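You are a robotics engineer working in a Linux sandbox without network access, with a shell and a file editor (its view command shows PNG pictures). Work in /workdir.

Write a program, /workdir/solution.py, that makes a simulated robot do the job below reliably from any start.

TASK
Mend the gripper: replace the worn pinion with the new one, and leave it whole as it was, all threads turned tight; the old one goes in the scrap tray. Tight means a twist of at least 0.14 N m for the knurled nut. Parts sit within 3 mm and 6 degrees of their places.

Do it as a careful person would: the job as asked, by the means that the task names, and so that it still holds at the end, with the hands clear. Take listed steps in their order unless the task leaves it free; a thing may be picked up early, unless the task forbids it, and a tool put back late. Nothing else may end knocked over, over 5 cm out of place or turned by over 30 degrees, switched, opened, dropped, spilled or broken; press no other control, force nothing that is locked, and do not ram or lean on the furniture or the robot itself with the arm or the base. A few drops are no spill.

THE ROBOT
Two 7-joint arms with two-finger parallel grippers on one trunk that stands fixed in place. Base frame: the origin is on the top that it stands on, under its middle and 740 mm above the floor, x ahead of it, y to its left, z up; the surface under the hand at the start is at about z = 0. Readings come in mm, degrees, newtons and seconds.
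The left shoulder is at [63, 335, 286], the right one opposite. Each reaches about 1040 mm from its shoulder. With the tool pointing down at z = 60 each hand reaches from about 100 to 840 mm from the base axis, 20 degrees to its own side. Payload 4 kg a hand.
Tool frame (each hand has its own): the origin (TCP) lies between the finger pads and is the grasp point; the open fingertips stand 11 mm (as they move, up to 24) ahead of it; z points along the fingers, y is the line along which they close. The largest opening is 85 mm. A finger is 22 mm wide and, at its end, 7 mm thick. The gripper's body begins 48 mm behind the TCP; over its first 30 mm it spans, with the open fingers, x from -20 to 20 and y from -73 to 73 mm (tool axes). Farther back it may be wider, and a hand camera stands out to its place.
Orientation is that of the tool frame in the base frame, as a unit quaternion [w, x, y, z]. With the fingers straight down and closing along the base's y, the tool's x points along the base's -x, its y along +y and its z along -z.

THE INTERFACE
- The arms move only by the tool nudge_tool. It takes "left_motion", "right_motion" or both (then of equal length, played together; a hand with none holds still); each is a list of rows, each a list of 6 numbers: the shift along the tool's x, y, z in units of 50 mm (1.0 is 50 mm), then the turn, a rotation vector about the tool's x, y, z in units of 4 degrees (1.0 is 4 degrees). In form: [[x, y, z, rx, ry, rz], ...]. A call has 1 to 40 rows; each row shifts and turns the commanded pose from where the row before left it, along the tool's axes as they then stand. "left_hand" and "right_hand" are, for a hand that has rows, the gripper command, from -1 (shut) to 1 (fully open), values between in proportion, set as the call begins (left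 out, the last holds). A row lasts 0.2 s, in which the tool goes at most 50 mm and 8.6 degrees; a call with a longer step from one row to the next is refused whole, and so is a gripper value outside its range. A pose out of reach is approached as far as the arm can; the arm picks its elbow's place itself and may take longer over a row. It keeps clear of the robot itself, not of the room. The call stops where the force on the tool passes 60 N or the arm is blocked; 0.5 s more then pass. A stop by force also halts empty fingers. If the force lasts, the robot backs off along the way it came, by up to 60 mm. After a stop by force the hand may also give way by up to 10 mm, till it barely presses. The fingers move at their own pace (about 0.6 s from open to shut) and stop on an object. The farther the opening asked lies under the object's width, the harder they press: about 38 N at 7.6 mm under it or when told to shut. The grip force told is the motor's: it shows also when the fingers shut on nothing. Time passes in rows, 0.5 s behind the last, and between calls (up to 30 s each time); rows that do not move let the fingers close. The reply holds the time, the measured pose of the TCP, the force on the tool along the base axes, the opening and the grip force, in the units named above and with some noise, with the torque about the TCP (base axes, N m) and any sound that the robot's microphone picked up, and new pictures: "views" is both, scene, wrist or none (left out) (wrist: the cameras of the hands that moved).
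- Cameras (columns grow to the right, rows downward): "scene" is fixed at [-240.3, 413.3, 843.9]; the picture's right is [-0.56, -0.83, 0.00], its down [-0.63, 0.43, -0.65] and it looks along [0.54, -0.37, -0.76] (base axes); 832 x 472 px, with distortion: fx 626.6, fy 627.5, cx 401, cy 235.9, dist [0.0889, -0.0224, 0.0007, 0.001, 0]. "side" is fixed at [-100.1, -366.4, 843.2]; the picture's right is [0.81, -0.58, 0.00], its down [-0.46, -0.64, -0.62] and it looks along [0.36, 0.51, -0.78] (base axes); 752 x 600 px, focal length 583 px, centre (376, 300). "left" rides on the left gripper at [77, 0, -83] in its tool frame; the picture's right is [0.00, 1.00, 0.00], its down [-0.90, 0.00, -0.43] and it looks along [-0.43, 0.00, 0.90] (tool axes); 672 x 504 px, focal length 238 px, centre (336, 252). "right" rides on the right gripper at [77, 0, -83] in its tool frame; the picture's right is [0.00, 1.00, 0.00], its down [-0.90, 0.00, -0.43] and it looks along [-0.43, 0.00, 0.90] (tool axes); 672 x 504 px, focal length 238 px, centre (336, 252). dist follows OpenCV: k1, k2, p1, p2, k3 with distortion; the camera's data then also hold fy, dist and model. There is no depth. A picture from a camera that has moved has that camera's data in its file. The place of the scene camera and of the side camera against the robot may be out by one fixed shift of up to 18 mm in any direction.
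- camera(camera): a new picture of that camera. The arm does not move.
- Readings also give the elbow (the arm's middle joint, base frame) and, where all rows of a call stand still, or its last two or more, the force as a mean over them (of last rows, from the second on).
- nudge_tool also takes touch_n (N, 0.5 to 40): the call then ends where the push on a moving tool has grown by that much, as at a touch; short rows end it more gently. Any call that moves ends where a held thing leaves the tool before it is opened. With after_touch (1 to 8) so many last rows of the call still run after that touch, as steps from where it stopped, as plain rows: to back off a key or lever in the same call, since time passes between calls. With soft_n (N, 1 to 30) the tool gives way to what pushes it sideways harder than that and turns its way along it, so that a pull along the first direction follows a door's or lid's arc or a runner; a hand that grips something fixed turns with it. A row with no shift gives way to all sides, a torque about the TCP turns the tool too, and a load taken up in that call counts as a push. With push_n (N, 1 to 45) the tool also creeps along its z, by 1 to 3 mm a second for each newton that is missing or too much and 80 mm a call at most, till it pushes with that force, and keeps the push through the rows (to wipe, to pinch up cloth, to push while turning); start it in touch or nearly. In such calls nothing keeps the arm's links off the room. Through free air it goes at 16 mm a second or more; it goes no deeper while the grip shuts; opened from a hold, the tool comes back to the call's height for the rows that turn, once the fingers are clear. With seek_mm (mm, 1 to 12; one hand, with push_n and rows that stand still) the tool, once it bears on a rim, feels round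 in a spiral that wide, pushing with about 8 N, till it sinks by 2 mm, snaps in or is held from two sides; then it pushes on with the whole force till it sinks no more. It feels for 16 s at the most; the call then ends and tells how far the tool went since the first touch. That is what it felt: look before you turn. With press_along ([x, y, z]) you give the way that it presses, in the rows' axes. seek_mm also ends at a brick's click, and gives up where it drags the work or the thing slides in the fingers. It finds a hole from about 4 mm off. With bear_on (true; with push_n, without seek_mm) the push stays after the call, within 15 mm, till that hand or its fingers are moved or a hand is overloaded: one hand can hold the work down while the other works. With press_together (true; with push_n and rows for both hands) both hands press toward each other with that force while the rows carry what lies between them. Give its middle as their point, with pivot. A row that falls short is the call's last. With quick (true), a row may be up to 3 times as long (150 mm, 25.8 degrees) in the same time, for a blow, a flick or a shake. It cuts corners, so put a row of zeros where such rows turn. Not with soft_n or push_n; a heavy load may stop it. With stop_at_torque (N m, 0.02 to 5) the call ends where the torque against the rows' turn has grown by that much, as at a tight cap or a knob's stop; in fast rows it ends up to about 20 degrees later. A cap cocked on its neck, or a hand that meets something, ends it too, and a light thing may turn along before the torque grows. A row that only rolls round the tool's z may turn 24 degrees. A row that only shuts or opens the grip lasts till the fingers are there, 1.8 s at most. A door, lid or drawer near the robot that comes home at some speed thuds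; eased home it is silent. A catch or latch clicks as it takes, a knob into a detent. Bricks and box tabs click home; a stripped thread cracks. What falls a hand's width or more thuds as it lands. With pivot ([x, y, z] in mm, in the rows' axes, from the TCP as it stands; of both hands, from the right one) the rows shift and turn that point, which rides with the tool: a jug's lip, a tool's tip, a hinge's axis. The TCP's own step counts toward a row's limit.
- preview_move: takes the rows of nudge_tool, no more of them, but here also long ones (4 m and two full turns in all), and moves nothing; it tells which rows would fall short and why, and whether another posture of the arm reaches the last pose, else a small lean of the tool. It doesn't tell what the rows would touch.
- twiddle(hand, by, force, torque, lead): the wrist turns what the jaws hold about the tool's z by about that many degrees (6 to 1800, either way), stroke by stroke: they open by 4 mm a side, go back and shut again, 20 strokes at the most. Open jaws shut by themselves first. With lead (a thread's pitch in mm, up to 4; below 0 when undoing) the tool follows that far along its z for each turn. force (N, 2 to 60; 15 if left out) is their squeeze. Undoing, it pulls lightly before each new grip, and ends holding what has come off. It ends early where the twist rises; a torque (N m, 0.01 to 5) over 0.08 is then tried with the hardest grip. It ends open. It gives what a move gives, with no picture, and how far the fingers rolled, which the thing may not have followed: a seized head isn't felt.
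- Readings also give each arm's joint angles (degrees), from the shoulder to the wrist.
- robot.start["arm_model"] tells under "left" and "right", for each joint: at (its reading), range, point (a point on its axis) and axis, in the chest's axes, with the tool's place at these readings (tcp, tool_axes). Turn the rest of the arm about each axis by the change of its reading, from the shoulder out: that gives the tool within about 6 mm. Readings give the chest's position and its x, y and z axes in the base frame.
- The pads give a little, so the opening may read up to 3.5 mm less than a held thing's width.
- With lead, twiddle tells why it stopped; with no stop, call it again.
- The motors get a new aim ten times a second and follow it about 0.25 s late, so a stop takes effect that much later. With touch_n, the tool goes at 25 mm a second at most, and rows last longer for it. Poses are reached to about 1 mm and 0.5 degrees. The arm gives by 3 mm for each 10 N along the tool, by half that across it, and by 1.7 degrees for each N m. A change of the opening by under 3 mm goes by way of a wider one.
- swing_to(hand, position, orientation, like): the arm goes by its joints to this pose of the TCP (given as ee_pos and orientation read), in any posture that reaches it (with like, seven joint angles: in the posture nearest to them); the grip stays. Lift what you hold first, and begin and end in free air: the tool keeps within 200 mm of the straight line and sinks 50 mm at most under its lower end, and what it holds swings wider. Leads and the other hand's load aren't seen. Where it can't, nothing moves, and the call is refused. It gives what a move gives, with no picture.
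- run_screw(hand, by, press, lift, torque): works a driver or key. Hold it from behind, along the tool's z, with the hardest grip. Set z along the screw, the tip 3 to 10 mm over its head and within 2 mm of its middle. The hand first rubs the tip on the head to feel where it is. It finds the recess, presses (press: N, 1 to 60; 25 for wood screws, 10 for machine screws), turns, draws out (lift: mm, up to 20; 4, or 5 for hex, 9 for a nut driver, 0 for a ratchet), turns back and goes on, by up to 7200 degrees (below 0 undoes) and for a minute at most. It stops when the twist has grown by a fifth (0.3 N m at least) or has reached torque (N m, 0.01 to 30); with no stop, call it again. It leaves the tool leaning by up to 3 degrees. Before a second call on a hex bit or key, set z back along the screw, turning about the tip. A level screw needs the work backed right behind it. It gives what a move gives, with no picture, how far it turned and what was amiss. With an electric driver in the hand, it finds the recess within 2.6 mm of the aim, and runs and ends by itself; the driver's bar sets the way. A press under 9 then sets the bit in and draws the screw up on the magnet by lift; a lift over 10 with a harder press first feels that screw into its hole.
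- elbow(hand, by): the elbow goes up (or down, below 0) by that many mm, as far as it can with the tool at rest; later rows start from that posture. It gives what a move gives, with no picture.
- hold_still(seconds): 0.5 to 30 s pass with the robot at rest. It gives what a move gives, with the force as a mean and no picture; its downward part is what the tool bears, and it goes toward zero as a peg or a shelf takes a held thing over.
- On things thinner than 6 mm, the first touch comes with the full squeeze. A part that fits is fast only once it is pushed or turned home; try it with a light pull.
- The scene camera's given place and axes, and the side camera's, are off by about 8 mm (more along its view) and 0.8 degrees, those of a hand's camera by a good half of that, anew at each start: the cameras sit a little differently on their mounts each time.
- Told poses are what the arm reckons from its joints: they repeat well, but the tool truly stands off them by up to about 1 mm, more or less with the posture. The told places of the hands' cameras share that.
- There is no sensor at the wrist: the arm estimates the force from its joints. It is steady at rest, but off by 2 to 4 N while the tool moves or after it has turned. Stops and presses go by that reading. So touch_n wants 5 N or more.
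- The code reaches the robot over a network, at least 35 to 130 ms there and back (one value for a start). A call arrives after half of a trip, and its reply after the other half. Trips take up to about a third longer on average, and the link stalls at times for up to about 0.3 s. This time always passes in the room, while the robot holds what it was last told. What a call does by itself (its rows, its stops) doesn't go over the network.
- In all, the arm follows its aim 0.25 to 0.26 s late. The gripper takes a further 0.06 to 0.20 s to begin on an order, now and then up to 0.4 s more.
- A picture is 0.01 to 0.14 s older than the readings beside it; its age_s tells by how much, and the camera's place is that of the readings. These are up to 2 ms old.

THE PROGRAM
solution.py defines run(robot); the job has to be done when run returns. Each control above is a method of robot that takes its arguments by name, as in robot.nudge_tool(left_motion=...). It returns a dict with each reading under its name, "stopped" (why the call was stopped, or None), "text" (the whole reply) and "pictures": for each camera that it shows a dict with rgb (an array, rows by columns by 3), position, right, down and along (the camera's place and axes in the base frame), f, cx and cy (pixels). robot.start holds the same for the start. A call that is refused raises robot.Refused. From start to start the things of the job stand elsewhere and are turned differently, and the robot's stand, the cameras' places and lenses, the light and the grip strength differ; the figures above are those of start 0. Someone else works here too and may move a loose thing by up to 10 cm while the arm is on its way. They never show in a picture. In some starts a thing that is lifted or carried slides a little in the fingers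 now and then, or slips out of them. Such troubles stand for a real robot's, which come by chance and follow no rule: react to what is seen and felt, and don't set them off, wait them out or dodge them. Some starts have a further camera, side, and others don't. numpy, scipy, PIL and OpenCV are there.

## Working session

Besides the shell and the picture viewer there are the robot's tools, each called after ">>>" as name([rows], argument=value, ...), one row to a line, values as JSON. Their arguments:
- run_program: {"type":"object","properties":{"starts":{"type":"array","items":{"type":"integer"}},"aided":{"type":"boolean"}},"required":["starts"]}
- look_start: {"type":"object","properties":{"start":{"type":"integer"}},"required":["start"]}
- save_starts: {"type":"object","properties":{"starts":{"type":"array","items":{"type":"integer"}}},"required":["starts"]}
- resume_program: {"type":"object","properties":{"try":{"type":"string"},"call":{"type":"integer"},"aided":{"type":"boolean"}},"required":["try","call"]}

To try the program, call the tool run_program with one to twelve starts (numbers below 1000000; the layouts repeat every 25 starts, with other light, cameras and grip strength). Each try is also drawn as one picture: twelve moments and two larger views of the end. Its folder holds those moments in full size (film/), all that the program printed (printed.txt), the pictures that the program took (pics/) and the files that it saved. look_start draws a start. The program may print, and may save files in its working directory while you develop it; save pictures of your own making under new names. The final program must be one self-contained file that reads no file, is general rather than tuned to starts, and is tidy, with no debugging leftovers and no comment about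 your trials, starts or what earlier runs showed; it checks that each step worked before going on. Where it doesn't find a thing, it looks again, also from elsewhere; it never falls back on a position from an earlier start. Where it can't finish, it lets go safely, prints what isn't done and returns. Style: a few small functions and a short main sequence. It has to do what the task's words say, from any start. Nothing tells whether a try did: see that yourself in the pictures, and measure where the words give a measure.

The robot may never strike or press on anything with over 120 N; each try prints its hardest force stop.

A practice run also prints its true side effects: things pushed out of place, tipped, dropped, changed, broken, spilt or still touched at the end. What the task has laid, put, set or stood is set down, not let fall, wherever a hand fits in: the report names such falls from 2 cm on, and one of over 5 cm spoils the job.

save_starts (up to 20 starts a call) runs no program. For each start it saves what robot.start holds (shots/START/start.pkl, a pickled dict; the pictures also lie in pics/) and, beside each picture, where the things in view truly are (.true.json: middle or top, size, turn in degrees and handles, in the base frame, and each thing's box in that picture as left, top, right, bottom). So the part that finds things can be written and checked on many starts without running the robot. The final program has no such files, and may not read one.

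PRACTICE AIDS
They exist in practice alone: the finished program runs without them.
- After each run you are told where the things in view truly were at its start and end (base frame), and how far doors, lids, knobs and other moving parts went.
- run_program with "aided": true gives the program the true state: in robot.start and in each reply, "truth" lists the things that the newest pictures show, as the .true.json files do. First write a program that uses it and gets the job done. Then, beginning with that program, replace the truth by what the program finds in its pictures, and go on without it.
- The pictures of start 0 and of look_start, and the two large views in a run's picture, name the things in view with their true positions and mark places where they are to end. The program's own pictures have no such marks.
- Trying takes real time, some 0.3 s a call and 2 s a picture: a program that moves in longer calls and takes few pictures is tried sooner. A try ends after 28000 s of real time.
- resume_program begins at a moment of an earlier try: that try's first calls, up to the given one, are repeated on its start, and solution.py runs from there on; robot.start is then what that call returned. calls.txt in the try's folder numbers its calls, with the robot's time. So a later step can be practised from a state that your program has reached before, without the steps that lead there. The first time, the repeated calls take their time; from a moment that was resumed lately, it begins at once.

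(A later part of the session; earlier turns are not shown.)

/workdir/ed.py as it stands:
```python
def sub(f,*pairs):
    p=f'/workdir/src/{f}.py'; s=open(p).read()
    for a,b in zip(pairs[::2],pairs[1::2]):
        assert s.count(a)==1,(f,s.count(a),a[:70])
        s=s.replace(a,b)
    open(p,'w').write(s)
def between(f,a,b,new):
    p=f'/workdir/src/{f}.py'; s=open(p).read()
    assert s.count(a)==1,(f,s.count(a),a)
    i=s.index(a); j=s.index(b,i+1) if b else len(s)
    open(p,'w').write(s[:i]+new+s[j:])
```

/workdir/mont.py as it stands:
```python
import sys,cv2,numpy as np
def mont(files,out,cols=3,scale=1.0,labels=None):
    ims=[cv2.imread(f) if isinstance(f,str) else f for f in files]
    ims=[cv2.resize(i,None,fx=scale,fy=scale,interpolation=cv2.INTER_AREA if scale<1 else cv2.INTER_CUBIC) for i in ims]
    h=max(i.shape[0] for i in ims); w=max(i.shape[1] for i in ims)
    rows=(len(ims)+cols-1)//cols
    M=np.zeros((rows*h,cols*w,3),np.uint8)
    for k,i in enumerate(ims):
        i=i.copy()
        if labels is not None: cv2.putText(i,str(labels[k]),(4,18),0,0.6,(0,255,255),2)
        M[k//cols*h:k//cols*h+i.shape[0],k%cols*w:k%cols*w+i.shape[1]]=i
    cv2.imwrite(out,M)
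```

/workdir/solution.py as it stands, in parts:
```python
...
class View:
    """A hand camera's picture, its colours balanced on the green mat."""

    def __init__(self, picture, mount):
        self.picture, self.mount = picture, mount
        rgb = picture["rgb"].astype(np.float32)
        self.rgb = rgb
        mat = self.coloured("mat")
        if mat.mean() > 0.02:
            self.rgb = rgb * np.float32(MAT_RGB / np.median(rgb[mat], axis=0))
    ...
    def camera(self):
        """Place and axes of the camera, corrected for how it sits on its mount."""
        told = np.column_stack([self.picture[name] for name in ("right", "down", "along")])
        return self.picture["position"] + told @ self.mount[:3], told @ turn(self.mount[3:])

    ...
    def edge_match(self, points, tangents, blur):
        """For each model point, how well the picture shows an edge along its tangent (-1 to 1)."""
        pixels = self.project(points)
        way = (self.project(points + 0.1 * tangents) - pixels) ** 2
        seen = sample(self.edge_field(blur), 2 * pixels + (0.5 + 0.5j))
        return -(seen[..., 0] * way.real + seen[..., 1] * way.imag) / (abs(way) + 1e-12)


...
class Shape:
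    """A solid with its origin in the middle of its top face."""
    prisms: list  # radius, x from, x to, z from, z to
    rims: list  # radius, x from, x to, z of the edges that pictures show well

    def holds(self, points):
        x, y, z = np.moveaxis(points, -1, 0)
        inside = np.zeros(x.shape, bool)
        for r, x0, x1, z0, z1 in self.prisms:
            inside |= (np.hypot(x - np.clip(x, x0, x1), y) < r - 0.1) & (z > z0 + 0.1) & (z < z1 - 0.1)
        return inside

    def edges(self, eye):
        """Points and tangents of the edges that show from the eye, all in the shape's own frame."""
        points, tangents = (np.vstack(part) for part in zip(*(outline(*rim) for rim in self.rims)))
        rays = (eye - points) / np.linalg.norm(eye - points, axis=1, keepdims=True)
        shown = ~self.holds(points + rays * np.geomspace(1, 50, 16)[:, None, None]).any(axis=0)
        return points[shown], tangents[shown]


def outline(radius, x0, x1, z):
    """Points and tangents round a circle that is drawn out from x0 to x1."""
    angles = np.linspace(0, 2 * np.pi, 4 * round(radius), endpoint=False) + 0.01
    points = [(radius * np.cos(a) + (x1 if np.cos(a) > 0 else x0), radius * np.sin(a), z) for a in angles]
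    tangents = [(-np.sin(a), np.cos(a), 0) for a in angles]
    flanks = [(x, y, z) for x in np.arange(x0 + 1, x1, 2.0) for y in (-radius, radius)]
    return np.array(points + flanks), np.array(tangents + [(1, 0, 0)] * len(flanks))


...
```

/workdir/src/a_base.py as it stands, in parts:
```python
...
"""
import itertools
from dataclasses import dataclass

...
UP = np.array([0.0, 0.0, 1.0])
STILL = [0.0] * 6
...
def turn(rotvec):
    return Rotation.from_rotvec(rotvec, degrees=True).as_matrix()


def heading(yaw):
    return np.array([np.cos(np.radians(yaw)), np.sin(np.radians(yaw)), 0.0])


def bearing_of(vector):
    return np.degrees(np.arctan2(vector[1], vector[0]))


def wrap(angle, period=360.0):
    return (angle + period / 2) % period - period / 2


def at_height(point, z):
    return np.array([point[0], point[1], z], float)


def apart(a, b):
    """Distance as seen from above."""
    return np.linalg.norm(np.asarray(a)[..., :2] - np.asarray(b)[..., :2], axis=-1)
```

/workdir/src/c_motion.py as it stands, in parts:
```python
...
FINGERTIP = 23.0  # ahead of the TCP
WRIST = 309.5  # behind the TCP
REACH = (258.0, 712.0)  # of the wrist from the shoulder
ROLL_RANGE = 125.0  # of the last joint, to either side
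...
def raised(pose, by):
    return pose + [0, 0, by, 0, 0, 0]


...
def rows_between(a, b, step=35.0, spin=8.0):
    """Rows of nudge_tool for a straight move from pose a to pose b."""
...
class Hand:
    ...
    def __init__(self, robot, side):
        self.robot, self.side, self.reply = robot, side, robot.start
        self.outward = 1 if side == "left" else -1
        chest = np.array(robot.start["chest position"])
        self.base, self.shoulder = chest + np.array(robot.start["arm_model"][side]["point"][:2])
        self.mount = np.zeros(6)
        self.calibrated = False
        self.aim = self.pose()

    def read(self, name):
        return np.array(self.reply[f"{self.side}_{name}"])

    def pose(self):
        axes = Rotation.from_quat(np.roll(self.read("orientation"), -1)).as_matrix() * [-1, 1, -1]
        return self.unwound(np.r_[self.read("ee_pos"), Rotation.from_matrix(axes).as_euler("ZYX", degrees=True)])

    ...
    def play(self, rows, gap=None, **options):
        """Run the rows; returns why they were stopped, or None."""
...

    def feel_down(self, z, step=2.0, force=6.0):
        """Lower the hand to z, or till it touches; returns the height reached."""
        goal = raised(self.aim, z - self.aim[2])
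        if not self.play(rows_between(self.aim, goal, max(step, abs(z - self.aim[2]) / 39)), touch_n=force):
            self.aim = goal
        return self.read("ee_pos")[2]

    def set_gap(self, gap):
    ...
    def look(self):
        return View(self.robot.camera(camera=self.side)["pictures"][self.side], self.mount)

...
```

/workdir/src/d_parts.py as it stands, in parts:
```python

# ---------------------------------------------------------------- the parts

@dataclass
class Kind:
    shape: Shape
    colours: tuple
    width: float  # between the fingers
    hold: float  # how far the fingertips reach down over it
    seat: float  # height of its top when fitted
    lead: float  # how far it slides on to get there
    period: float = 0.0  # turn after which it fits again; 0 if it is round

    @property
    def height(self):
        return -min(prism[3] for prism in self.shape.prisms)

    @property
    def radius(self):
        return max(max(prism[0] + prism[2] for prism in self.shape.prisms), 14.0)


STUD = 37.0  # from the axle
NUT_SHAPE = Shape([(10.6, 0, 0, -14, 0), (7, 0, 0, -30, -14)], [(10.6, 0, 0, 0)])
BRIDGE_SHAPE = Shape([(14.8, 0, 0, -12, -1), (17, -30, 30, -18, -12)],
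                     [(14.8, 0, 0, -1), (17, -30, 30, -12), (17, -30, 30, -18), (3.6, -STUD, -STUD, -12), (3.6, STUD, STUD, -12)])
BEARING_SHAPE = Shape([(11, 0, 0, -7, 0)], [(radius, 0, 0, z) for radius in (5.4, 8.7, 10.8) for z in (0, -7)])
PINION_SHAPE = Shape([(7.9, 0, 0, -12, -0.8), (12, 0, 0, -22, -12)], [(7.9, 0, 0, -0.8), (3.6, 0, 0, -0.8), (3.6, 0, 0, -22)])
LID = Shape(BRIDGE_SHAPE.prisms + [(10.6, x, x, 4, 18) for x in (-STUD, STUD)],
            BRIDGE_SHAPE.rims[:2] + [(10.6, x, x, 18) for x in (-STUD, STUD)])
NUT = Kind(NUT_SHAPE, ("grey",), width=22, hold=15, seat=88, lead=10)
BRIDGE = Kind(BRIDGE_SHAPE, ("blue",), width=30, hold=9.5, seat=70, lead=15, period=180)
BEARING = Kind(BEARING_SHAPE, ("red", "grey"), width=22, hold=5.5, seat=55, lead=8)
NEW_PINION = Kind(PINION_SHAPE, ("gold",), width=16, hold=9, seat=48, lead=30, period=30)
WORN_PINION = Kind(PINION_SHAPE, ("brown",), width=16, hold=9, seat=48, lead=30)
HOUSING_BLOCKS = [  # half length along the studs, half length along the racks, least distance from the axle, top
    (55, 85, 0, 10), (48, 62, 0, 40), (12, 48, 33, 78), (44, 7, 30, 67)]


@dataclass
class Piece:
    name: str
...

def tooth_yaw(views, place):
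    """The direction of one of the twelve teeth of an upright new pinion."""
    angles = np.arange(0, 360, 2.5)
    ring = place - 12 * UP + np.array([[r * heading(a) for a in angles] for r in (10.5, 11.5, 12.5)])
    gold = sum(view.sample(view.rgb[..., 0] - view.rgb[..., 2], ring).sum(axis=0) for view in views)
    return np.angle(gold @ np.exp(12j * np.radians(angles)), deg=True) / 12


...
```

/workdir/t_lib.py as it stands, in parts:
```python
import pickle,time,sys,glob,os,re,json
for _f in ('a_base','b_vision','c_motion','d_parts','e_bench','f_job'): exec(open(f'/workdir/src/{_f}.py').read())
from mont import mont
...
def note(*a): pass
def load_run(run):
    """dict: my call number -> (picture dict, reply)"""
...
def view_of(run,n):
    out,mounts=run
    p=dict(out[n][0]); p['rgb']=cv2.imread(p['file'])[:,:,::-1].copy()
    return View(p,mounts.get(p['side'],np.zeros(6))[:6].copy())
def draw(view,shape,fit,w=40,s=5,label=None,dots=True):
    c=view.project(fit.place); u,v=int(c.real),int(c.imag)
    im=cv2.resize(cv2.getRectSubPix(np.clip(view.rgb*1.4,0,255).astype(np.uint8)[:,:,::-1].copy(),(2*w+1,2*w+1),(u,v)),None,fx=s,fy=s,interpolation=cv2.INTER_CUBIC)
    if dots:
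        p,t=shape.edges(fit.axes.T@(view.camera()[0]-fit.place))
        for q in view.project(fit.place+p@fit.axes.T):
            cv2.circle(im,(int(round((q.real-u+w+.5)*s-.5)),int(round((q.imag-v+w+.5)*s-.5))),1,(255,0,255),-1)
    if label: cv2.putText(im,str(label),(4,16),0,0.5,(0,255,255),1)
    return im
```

```bash
cd /workdir; cp -r src src_v1; cat > src/b_vision.py <<'E'

# ---------------------------------------------------------------- pictures

MAT_RGB = np.array([62.0, 98.0, 78.0])
COLOURS = {  # hue, its spread, range of saturation, least value
    "mat": (145, 40, (0.17, 0.7), 15),
    "blue": (216, 20, (0.55, 1.0), 30),
    "red": (5, 14, (0.4, 1.0), 50),
    "gold": (44, 16, (0.45, 1.0), 45),
    "brown": (25, 20, (0.35, 1.0), 15),
    "grey": (0, 180, (0.0, 0.17), 50),
}


def sample(image, pixels, interpolation=cv2.INTER_LINEAR):
    """The image's values at pixels that are given as complex numbers: column + row * 1j."""
    pixels = np.atleast_2d(pixels).astype(np.complex64)
    return cv2.remap(np.asarray(image, np.float32), pixels.real.copy(), pixels.imag.copy(), interpolation)


def blurred(image, sigma):
    return cv2.GaussianBlur(np.asarray(image, np.float32), (0, 0), sigma)


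class View:
    """A hand camera's picture, its colours balanced on the green mat."""

    def __init__(self, picture, mount):
        self.picture, self.mount = picture, mount
        self.rgb = picture["rgb"].astype(np.float32)
        mat = self.coloured("mat")
        if mat.mean() > 0.02:
            self.rgb *= np.float32(MAT_RGB / np.median(self.rgb[mat], axis=0))

    def camera(self):
        """Place and axes of the camera, corrected for how it sits on its mount."""
        told = np.column_stack([self.picture[name] for name in ("right", "down", "along")])
        return self.picture["position"] + told @ self.mount[:3], told @ turn(self.mount[3:])

    def project(self, points):
        place, axes = self.camera()
        x, y, depth = np.moveaxis((points - place) @ axes, -1, 0)
        return (x + 1j * y) * self.picture["f"] / np.maximum(depth, 1e-3) + self.picture["cx"] + 1j * self.picture["cy"]

    def scale_at(self, point):
        """Pixels to the millimetre."""
        return self.picture["f"] / np.linalg.norm(point - self.camera()[0])

    def sample(self, image, points):
        return sample(image, self.project(points))

    def coloured(self, colour):
        hue, saturation, value = cv2.split(cv2.cvtColor(blurred(self.rgb, 0.8), cv2.COLOR_RGB2HSV))
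        middle, spread, (palest, richest), darkest = COLOURS[colour]
        return (abs(wrap(hue - middle)) <= spread) & (saturation >= palest) & (saturation <= richest) & (value > darkest)


class Edges:
    """The edges that a view shows round a point, as doubled directions of length near 1 where they are clear."""

    def __init__(self, view, point, radius, blurs):
        half = int(1.5 * radius * view.scale_at(point)) + 12
        self.view, self.corner = view, np.round(view.project(point)) - half * (1 + 1j)
        steps = np.arange(4 * half) / 2 + 0.25
        image = blurred(sample(np.log(view.rgb + 20), self.corner + steps + 1j * steps[:, None], cv2.INTER_CUBIC), 1.2)
        slope = cv2.Sobel(image, -1, 1, 0, scale=0.25) + 1j * cv2.Sobel(image, -1, 0, 1, scale=0.25)
        edges = (slope ** 2).sum(axis=2)
        edges /= cv2.dilate(abs(edges), np.ones((7, 7))) + 0.05 ** 2
        edges = np.dstack([edges.real, edges.imag])
        self.fields = {blur: blurred(edges, 2 * blur) * math.hypot(1, blur / 0.7) if blur else edges for blur in blurs}

    def match(self, points, tangents, blur):
        """For each model point, how well the picture shows an edge along its tangent (-1 to 1)."""
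        pixels = self.view.project(points)
        way = (self.view.project(points + 0.1 * tangents) - pixels) ** 2
        seen = sample(self.fields[blur], 2 * (pixels - self.corner) - (0.5 + 0.5j))
        return -(seen[..., 0] * way.real + seen[..., 1] * way.imag) / (abs(way) + 1e-12)


def blob_near(views, colours, point, radius):
    """The spot near the point, at any height, that all views show as a blob of these colours; or None."""
    across, up = np.arange(-30.0, 31, 2), np.arange(0.0, 100, 2)
    spots = at_height(point, 0) + np.array(list(itertools.product(across, across, up))).reshape(-1, len(up), 3)
    strengths = []
    for view in views:
        mask, sigma = np.any([view.coloured(colour) for colour in colours], axis=0), radius * view.scale_at(point)
        strengths.append(view.sample(blurred(mask, 0.5 * sigma) - blurred(mask, 1.5 * sigma), spots))
    strength = np.mean(strengths, axis=0) + np.min(strengths, axis=0)
    note("blob", spots.reshape(-1, 3)[strength.argmax()], strength.max())
    return spots.reshape(-1, 3)[strength.argmax()] if strength.max() > 0.25 else None


# ---------------------------------------------------------------- shapes and their poses

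@dataclass
class Fit:
    place: np.ndarray
    axes: np.ndarray
    match: float = 0.0  # share of the shape's edges that the pictures show

    def carry(self, points):
        """From the shape's own frame to the one that it is placed in."""
        return self.place + points @ self.axes.T

    @property
    def tilt(self):
        return np.degrees(np.arccos(np.clip(self.axes[2, 2], -1, 1)))

    @property
    def yaw(self):
        return bearing_of(self.axes[:, 0])


def outline(radius, x0, x1, z):
    """Points and tangents round a circle that is drawn out from x0 to x1."""
    angles = np.linspace(0, 2 * np.pi, 4 * round(radius), endpoint=False) + 0.01
    points = [(radius * np.cos(a) + (x1 if np.cos(a) > 0 else x0), radius * np.sin(a), z) for a in angles]
    tangents = [(-np.sin(a), np.cos(a), 0) for a in angles]
    flanks = [(x, y, z) for x in np.arange(x0 + 1, x1, 2.0) for y in (-radius, radius)]
    return np.array(points + flanks), np.array(tangents + [(1, 0, 0)] * len(flanks))


class Shape:
    """A solid with its origin in the middle of its top face."""

    def __init__(self, prisms, rims):
        self.prisms = prisms  # radius, x from, x to, z from, z to
        self.rims = [outline(*rim) for rim in rims]  # the edges that pictures show well when it stands upright
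        self.ends = [outline(r, x0, x1, z) for r, x0, x1, *heights in prisms for z in heights]
        self.hull = np.vstack([points[::3] for points, _ in self.ends or self.rims])

    def holds(self, points):
        x, y, z = np.moveaxis(points, -1, 0)
        inside = np.zeros(x.shape, bool)
        for r, x0, x1, z0, z1 in self.prisms:
            inside |= (np.hypot(x - np.clip(x, x0, x1), y) < r - 0.1) & (z > z0 + 0.1) & (z < z1 - 0.1)
        return inside

    def edges(self, fit, eye):
        """Points and tangents, in the shape's own frame, of the edges that show from the eye in this pose."""
        eye, lines = (eye - fit.place) @ fit.axes, self.rims
        if fit.tilt > 30:
            aside = heading(bearing_of(eye) + 90)
            sides = np.array([side * r * aside + z * UP for r, x0, x1, z0, z1 in self.prisms if x0 == x1
                              for side in (-1, 1) for z in np.arange(z0 + 0.5, z1, 0.6)])
            lines = lines + self.ends + [(sides, np.tile(UP, (len(sides), 1)))]
        points, tangents = (np.vstack(part) for part in zip(*lines))
        rays = (eye - points) / np.linalg.norm(eye - points, axis=1, keepdims=True)
        shown = ~self.holds(points + rays * np.geomspace(1, 50, 16)[:, None, None]).any(axis=0)
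        return points[shown], tangents[shown]


def fit_shape(shape, views, guesses, shift, twist=(0, 0, 0), blurs=(1.5, 0), batches=6):
    """The pose near one of the guesses, within these shifts and twists, at which the shape's edges show best."""
    radius = np.linalg.norm(shape.hull, axis=1).max() + max(shift)
    pictures = [Edges(view, guesses[0].place, radius, blurs) for view in views]
    random, ranges = np.random.default_rng(0), np.array([*shift, *twist], float)

    def search(guess):
        edges = [shape.edges(guess, view.camera()[0]) for view in views]
        steps = random.uniform(-1, 1, (batches, 400, 6)) * ranges
        for blur, spread in zip(np.repeat(blurs, 3), np.geomspace(0.12, 0.012, 3 * len(blurs))):
            matches = np.concatenate([matches_at(guess, batch, edges, blur) for batch in steps])
            best = steps.reshape(-1, 6)[np.argsort(-matches)[:20]]
            steps = (np.repeat(best, 20, axis=0) + random.normal(0, spread, (400, 6)) * ranges)[None]
        return Fit(guess.place + best[0, :3], turn(best[0, 3:]) @ guess.axes, matches.max())

    def matches_at(guess, steps, edges, blur):
        places, axes = guess.place + steps[:, None, :3], (turn(steps[:, 3:]) @ guess.axes).mT
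        return np.hstack([picture.match(places + points @ axes, tangents @ axes, blur)
                          for picture, (points, tangents) in zip(pictures, edges)]).mean(axis=1)

    return max(map(search, guesses), key=lambda fit: fit.match)
E
python - <<'E'
from ed import *
sub('a_base','import itertools\n','import contextlib\nimport functools\nimport itertools\nimport math\n')
sub('c_motion','''    def feel_down(self, z, step=2.0, force=6.0):
        """Lower the hand to z, or till it touches; returns the height reached."""
        goal = raised(self.aim, z - self.aim[2])
        if not self.play(rows_between(self.aim, goal, max(step, abs(z - self.aim[2]) / 39)), touch_n=force):
            self.aim = goal
        return self.read("ee_pos")[2]
''','''    def settle(self):
        """Make up for what the arm falls short of its aim."""
        if np.abs(self.pose() - self.aim).max() > 0.35:
            self.play(rows_between(self.pose(), self.aim) + [STILL])

    def feel_to(self, z, step=2.0, force=6.0):
        """Move straight up or down to z, or till the hand meets something; returns the height reached."""
        goal = raised(self.aim, z - self.aim[2])
        stopped = self.play(rows_between(self.aim, goal, max(step, abs(z - self.aim[2]) / 39)), touch_n=force)
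        reached = self.read("ee_pos")[2]
        self.aim = raised(goal, reached - z) if stopped else goal
        return reached
''','''WRIST = 309.5  # behind the TCP
''','''CAMERA = np.array([77.0, 0.0, -83.0])  # in the tool frame
WRIST = 309.5  # behind the TCP
''')
between('d_parts','\n# ---------------------------------------------------------------- the parts','def tooth_yaw','''
# ---------------------------------------------------------------- the parts

@dataclass
class Kind:
    shape: Shape
    colours: tuple
    width: float  # between the fingers
    hold: float  # how far the fingertips reach down over it
    seat: float  # height of its top when fitted
    lead: float  # how far it slides on to get there
    topple: float  # the greatest tilt at which it is looked for
    period: float = 0.0  # turn after which it fits again; 0 if it is round

    @property
    def height(self):
        return -self.shape.hull[:, 2].min()

    @property
    def radius(self):
        return max(apart(self.shape.hull, [0, 0]).max(), 14.0)

    @property
    def area(self):
        return max(np.pi * r * r + 2 * r * (x1 - x0) for r, x0, x1, *_ in self.shape.prisms)


STUD = 37.0  # from the axle
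NUT_SHAPE = Shape([(10.6, 0, 0, -14, 0), (7, 0, 0, -30, -14)], [(10.6, 0, 0, 0)])
BRIDGE_RIMS = [(14.8, 0, 0, -1), (17, -30, 30, -12), (17, -30, 30, -18), (3.6, -STUD, -STUD, -12), (3.6, STUD, STUD, -12)]
BRIDGE_SHAPE = Shape([(14.8, 0, 0, -12, -1), (17, -30, 30, -18, -12)], BRIDGE_RIMS)
BEARING_SHAPE = Shape([(11, 0, 0, -7, 0)], [(radius, 0, 0, z) for radius in (5.4, 8.7, 10.8) for z in (0, -7)])
PINION_SHAPE = Shape([(7.9, 0, 0, -12, -0.8), (13.5, 0, 0, -22, -12)],
                     [(7.9, 0, 0, -0.8), (3.6, 0, 0, -0.8), (3.6, 0, 0, -22)])
LID_SHAPE = Shape(BRIDGE_SHAPE.prisms + [(10.6, x, x, 4, 18) for x in (-STUD, STUD)],  # the bridge with its nuts
                  BRIDGE_RIMS[:2] + [(10.6, x, x, 18) for x in (-STUD, STUD)])
NUT = Kind(NUT_SHAPE, ("grey",), width=22, hold=15, seat=88, lead=10, topple=180)
BRIDGE = Kind(BRIDGE_SHAPE, ("blue",), width=30, hold=9.5, seat=70, lead=15, topple=45, period=180)
BEARING = Kind(BEARING_SHAPE, ("red", "grey"), width=22, hold=5.5, seat=55, lead=8, topple=90)
NEW_PINION = Kind(PINION_SHAPE, ("gold",), width=16, hold=9, seat=48, lead=30, topple=115, period=30)
WORN_PINION = Kind(PINION_SHAPE, ("brown",), width=16, hold=9, seat=48, lead=30, topple=115)
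HOUSING_BLOCKS = [  # half length along the studs, half length along the racks, least distance from the axle, top
    (55, 85, 0, 10), (48, 62, 0, 40), (4, 4, 0, 56), (12, 48, 33, 78), (44, 7, 30, 67)]


@dataclass
class Piece:
    name: str
    kind: Kind
    fit: Fit = None  # where it was last known to be
    seated: bool = False


def tumbled(kind, middle, axes):
    """Poses, tilted every way, in which a piece may lie with its middle at this point."""
    turns = [turn(tilt * heading(way)) @ axes for tilt in np.arange(0, kind.topple + 1, 22.5)
             for way in np.linspace(0, 360, max(1, round(16 * np.sin(np.radians(tilt)))), endpoint=False)]
    return [Fit(middle + turned[:, 2] * kind.height / 2, turned) for turned in turns]


''')
E
cat > t_fit.py <<'E'
from t_lib import *
KINDS={'nut':NUT,'bridge':BRIDGE,'bearing':BEARING,'worn pinion':WORN_PINION,'new pinion':NEW_PINION}
def cases(names):
    for name in names:
        run=load_run(name); cams=[]
        for l in open(glob.glob(f'runs/{name}')[0]+'/trace.txt'):
            m=re.match(r'(\d+) camer',l)
            if m: cams.append(int(m.group(1)))
            m=re.search(r'# locate (.*?) (\[.*?\]) (\[.*?\]) (\S+) (\S+) TRUE (\[.*?\]) yaw (\S+) tilt (\S+)',l)
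            if m:
                k=KINDS[m.group(1)]; g=np.array(json.loads(m.group(2))); c=np.array(json.loads(m.group(6)),float)
                yield name,cams[-1],m.group(1),k,g,c,float(m.group(7)),float(m.group(8)),[view_of(run,n) for n in cams[-2:]]
if __name__=='__main__':
    rng=np.random.default_rng(0)
    for name,n,nm,k,g,c,yaw,tilt,vs in cases(sys.argv[1:]):
        top=c+UP*k.height/2
        if apart(g,c)>20:
            f=fit_shape(k.shape,vs,[Fit(g,np.eye(3))],(9,9,9)); b=blob_near(vs,k.colours,g,k.radius)
            print(name,n,nm,'ABSENT',round(f.match,2),f.place,b); continue
        out=[]; t0=time.time()
        for i in range(4):
            gg=Fit(top+rng.uniform(-8,8,3),turn(UP*(yaw+90+rng.uniform(-10,10))))
            f=fit_shape(k.shape,vs,[gg],(9,9,9),(0,0,12*(k is BRIDGE)))
            out.append(f'{np.linalg.norm(f.place-top):.1f}/{f.match:.2f}')
        t1=time.time()-t0
        b=blob_near(vs,k.colours,top+rng.uniform(-15,15,3),k.radius)
        print(name,n,nm,tilt,*out,f'{t1/4:.2f}s','blob',None if b is None else b-c)
E
sed -i 's/p,t=shape.edges(fit.axes.T@(view.camera()\[0\]-fit.place))/p,t=shape.edges(fit,view.camera()[0])/' t_lib.py; python t_fit.py 014_start9 014_start8 014_start12 014_start10 011_start0 | cut -c1-130
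```

```text
014_start9 50 new pinion 0.0 0.6/0.46 0.7/0.45 0.6/0.46 0.4/0.45 0.10s blob [-1.1   1.24 -5.  ]
014_start8 44 new pinion 0.0 0.8/0.52 0.8/0.50 0.8/0.52 0.8/0.51 0.11s blob [-1.69 -0.42 -5.  ]
014_start8 192 worn pinion 0.0 0.8/0.58 0.8/0.58 0.8/0.58 0.8/0.59 0.09s blob [ 17.08 -40.49  13.  ]
014_start8 209 worn pinion 0.0 0.9/0.64 0.8/0.64 0.9/0.64 0.8/0.64 0.10s blob [-0.36 -0.   -3.  ]
014_start8 226 new pinion 0.0 1.0/0.50 1.0/0.50 1.1/0.50 1.0/0.50 0.09s blob [-0.56  0.91 -3.  ]
014_start8 251 new pinion 0.0 0.9/0.54 0.9/0.54 0.8/0.53 0.8/0.53 0.11s blob [-2.15  0.58 -3.  ]
014_start8 270 bearing 0.0 1.2/0.58 1.2/0.58 1.3/0.58 1.3/0.58 0.16s blob [  6.58 -16.38  90.  ]
014_start8 288 bridge 0.0 0.8/0.65 0.8/0.65 0.8/0.65 0.9/0.65 0.43s blob [-2.11  5.3  -5.  ]
014_start8 306 nut 0.0 1.2/0.74 1.2/0.74 1.1/0.74 1.2/0.74 0.10s blob [-0.56  0.32 13.  ]
014_start8 362 nut 0.0 1.7/0.66 1.6/0.66 1.5/0.66 1.6/0.66 0.09s blob [-1.69 -0.16 13.  ]
014_start12 44 new pinion 0.0 1.0/0.50 1.0/0.50 1.1/0.50 0.9/0.50 0.09s blob [-0.13 -0.83 -5.  ]
014_start12 190 new pinion 0.0 1.0/0.50 1.0/0.52 1.0/0.52 1.0/0.51 0.09s blob [ 0.02 -0.1  -5.  ]
014_start12 208 bearing 0.0 0.8/0.52 0.8/0.52 0.8/0.52 0.8/0.52 0.16s blob [-4.59 13.09 94.  ]
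014_start12 227 bridge 0.0 0.9/0.66 0.9/0.66 0.7/0.66 0.8/0.66 0.39s blob [-2.24 -0.13 -9.  ]
014_start12 245 nut 0.0 0.9/0.72 0.9/0.73 0.9/0.72 0.9/0.73 0.09s blob [-1.58 -0.72 13.  ]
014_start12 301 nut ABSENT 0.14 [241.87 122.47  27.45] [222. 106.  30.]
014_start12 307 nut ABSENT 0.22 [227.   -26.98  17.36] [236.13 -24.81   6.  ]
014_start12 313 nut ABSENT 0.06 [113.73 -63.49  40.66] [155.09 -61.76  10.  ]
014_start12 319 nut ABSENT 0.2 [169.45 -57.13  27.85] [168.43 -61.51  10.  ]
014_start12 325 nut ABSENT 0.2 [162.86  39.05  20.94] [146.11  54.52  66.  ]
014_start12 331 nut ABSENT 0.07 [105.79 -51.72  34.72] None
014_start12 487 nut 0.0 1.1/0.64 1.1/0.65 1.1/0.64 1.1/0.64 0.09s blob [ 0.5   0.21 13.  ]
014_start10 47 new pinion 0.0 0.5/0.64 0.5/0.65 0.5/0.65 0.6/0.65 0.09s blob [-2.07 -0.47 -3.  ]
014_start10 200 new pinion 0.0 0.9/0.56 0.9/0.56 0.9/0.55 1.0/0.56 0.09s blob [-0.27 -0.64 -3.  ]
014_start10 229 new pinion 0.0 0.6/0.55 0.5/0.55 0.5/0.54 0.6/0.54 0.09s blob [-0.75  0.17 -3.  ]
014_start10 247 bearing 0.0 0.4/0.47 0.4/0.46 0.4/0.46 0.4/0.47 0.15s blob [ 23.58 -13.41  54.  ]
014_start10 266 bridge 0.0 0.6/0.58 0.6/0.58 0.7/0.58 0.7/0.59 0.39s blob [ 1.45 -2.4  -9.  ]
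014_start10 285 nut 0.0 0.9/0.51 0.7/0.52 0.9/0.51 0.9/0.52 0.09s blob [ 0.11  0.35 15.  ]
014_start10 341 nut 0.0 0.5/0.55 0.6/0.55 0.5/0.55 0.6/0.55 0.10s blob [ 0.99 -1.4  15.  ]
011_start0 43 new pinion 0.0 0.7/0.46 0.7/0.46 0.6/0.46 0.7/0.46 0.08s blob [ 0.06  0.27 -9.  ]
011_start0 189 new pinion 0.0 1.2/0.45 1.1/0.45 1.1/0.45 1.4/0.45 0.08s blob [-0.47  0.75 -5.  ]
011_start0 201 new pinion ABSENT 0.05 [27.59 71.53 31.1 ] None
011_start0 207 new pinion ABSENT 0.13 [147.55  80.62  26.24] [150.97  80.45  22.  ]
011_start0 213 new pinion 0.0 1.0/0.54 1.0/0.54 1.1/0.54 1.0/0.54 0.09s blob [ 0.1   1.37 -3.  ]
011_start0 233 new pinion 0.0 1.8/0.34 1.9/0.35 1.6/0.34 1.8/0.34 0.09s blob [-0.88  0.45 -5.  ]
011_start0 246 new pinion 3.0 1.0/0.42 0.8/0.42 0.9/0.42 0.9/0.43 0.09s blob [-0.46  0.99 -1.  ]
011_start0 252 new pinion 3.0 0.9/0.38 1.0/0.38 0.9/0.37 0.9/0.37 0.09s blob [ 0.05 -0.   -1.  ]
011_start0 278 new pinion ABSENT 0.17 [196.25 111.58  19.65] [219.41  84.67  48.  ]
011_start0 294 new pinion 3.0 0.8/0.42 0.8/0.42 0.7/0.41 0.8/0.42 0.09s blob [-0.03  1.22 -1.  ]
011_start0 300 new pinion ABSENT 0.18 [210.59  68.15  13.17] [217.22  84.1   46.  ]
011_start0 306 new pinion 3.0 0.8/0.38 0.8/0.38 0.9/0.37 0.8/0.37 0.09s blob [ 0.66 -1.08 -1.  ]
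011_start0 316 new pinion ABSENT 0.12 [202.62  20.99  22.99] [202.95  20.29  22.  ]
011_start0 338 new pinion ABSENT 0.18 [196.51 111.91  21.13] [219.42  84.32  48.  ]
```

```bash
cd /workdir; python - <<'E'
from ed import *
sub('b_vision','''    def __init__(self, picture, mount):
        self.picture, self.mount = picture, mount
        self.rgb = picture["rgb"].astype(np.float32)
''','''    def __init__(self, picture, mount, gap):
        self.picture, self.mount = picture, mount
        self.rgb = picture["rgb"].astype(np.float32)
        rows, columns = np.indices(self.rgb.shape[:2])
        below, aside = rows - picture["cy"], abs(columns - picture["cx"]) - gap
        self.own = (below > 190) | ((below > 15) & (aside > -15) & (aside < 35 + 1.6 * below))  # the hand itself
''','''        return (abs(wrap(hue - middle)) <= spread) & (saturation >= palest) & (saturation <= richest) & (value > darkest)
''','''        shade = (saturation >= palest) & (saturation <= richest) & (value > darkest)
        return (abs(wrap(hue - middle)) <= spread) & shade & ~self.own
''')
sub('c_motion','''["pictures"][self.side], self.mount)''','''["pictures"][self.side], self.mount, self.read("finger_gap"))''')
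E
sed -i "s/return View(p,mounts.get(p\['side'\],np.zeros(6))\[:6\].copy())/return View(p,mounts.get(p['side'],np.zeros(6))[:6].copy(),out[n][1].get(p['side']+'_finger_gap',70))/" t_lib.py
python - <<'E'
from t_lib import *
r=load_run('014_start8'); r2=load_run('014_start6')
print(list(r[0][184][1])[:12])
ims=[]
for rr,n in ((r,184),(r,270),(r2,7),(r2,10)):
    v=view_of(rr,n); im=np.clip(v.rgb*1.3,0,255)[:,:,::-1].copy(); im[v.own]+= [60,0,60]; ims.append(np.clip(im,0,255).astype(np.uint8))
cv2.imwrite('v/m.png',np.vstack([np.hstack(ims[:2]),np.hstack(ims[2:])]))
E
python t_fit.py 014_start8 014_start12 014_start10 | grep "bearing\|worn\|ABS" | cut -c1-130
```

```text
['stopped', 'text', 'taken', 'truth']
014_start8 192 worn pinion 0.0 0.8/0.59 0.9/0.59 0.8/0.59 0.8/0.59 0.09s blob [  2.31 -18.42  39.  ]
014_start8 209 worn pinion 0.0 0.8/0.64 0.8/0.64 0.9/0.64 0.8/0.64 0.09s blob [-0.92  1.51 -1.  ]
014_start8 270 bearing 0.0 1.3/0.58 1.3/0.58 1.2/0.58 1.3/0.58 0.14s blob [-2.15 -5.42 70.  ]
014_start12 208 bearing 0.0 0.8/0.52 0.8/0.52 0.8/0.52 0.8/0.52 0.14s blob [-9.98 -2.1  84.  ]
014_start12 301 nut ABSENT 0.14 [242.01 122.59  27.67] [232. 144.  78.]
014_start12 307 nut ABSENT 0.22 [227.11 -26.92  17.43] [236.13 -24.81   6.  ]
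014_start12 313 nut ABSENT 0.06 [113.73 -63.52  40.22] [155.09 -61.76  12.  ]
014_start12 319 nut ABSENT 0.2 [169.45 -57.13  27.85] [168.43 -61.51  10.  ]
014_start12 325 nut ABSENT 0.2 [162.86  39.05  20.94] [146.11  54.52  66.  ]
014_start12 331 nut ABSENT 0.07 [105.74 -51.74  34.52] None
014_start10 247 bearing 0.0 0.4/0.47 0.4/0.46 0.5/0.46 0.4/0.46 0.14s blob [-0.75  0.17  2.  ]
```

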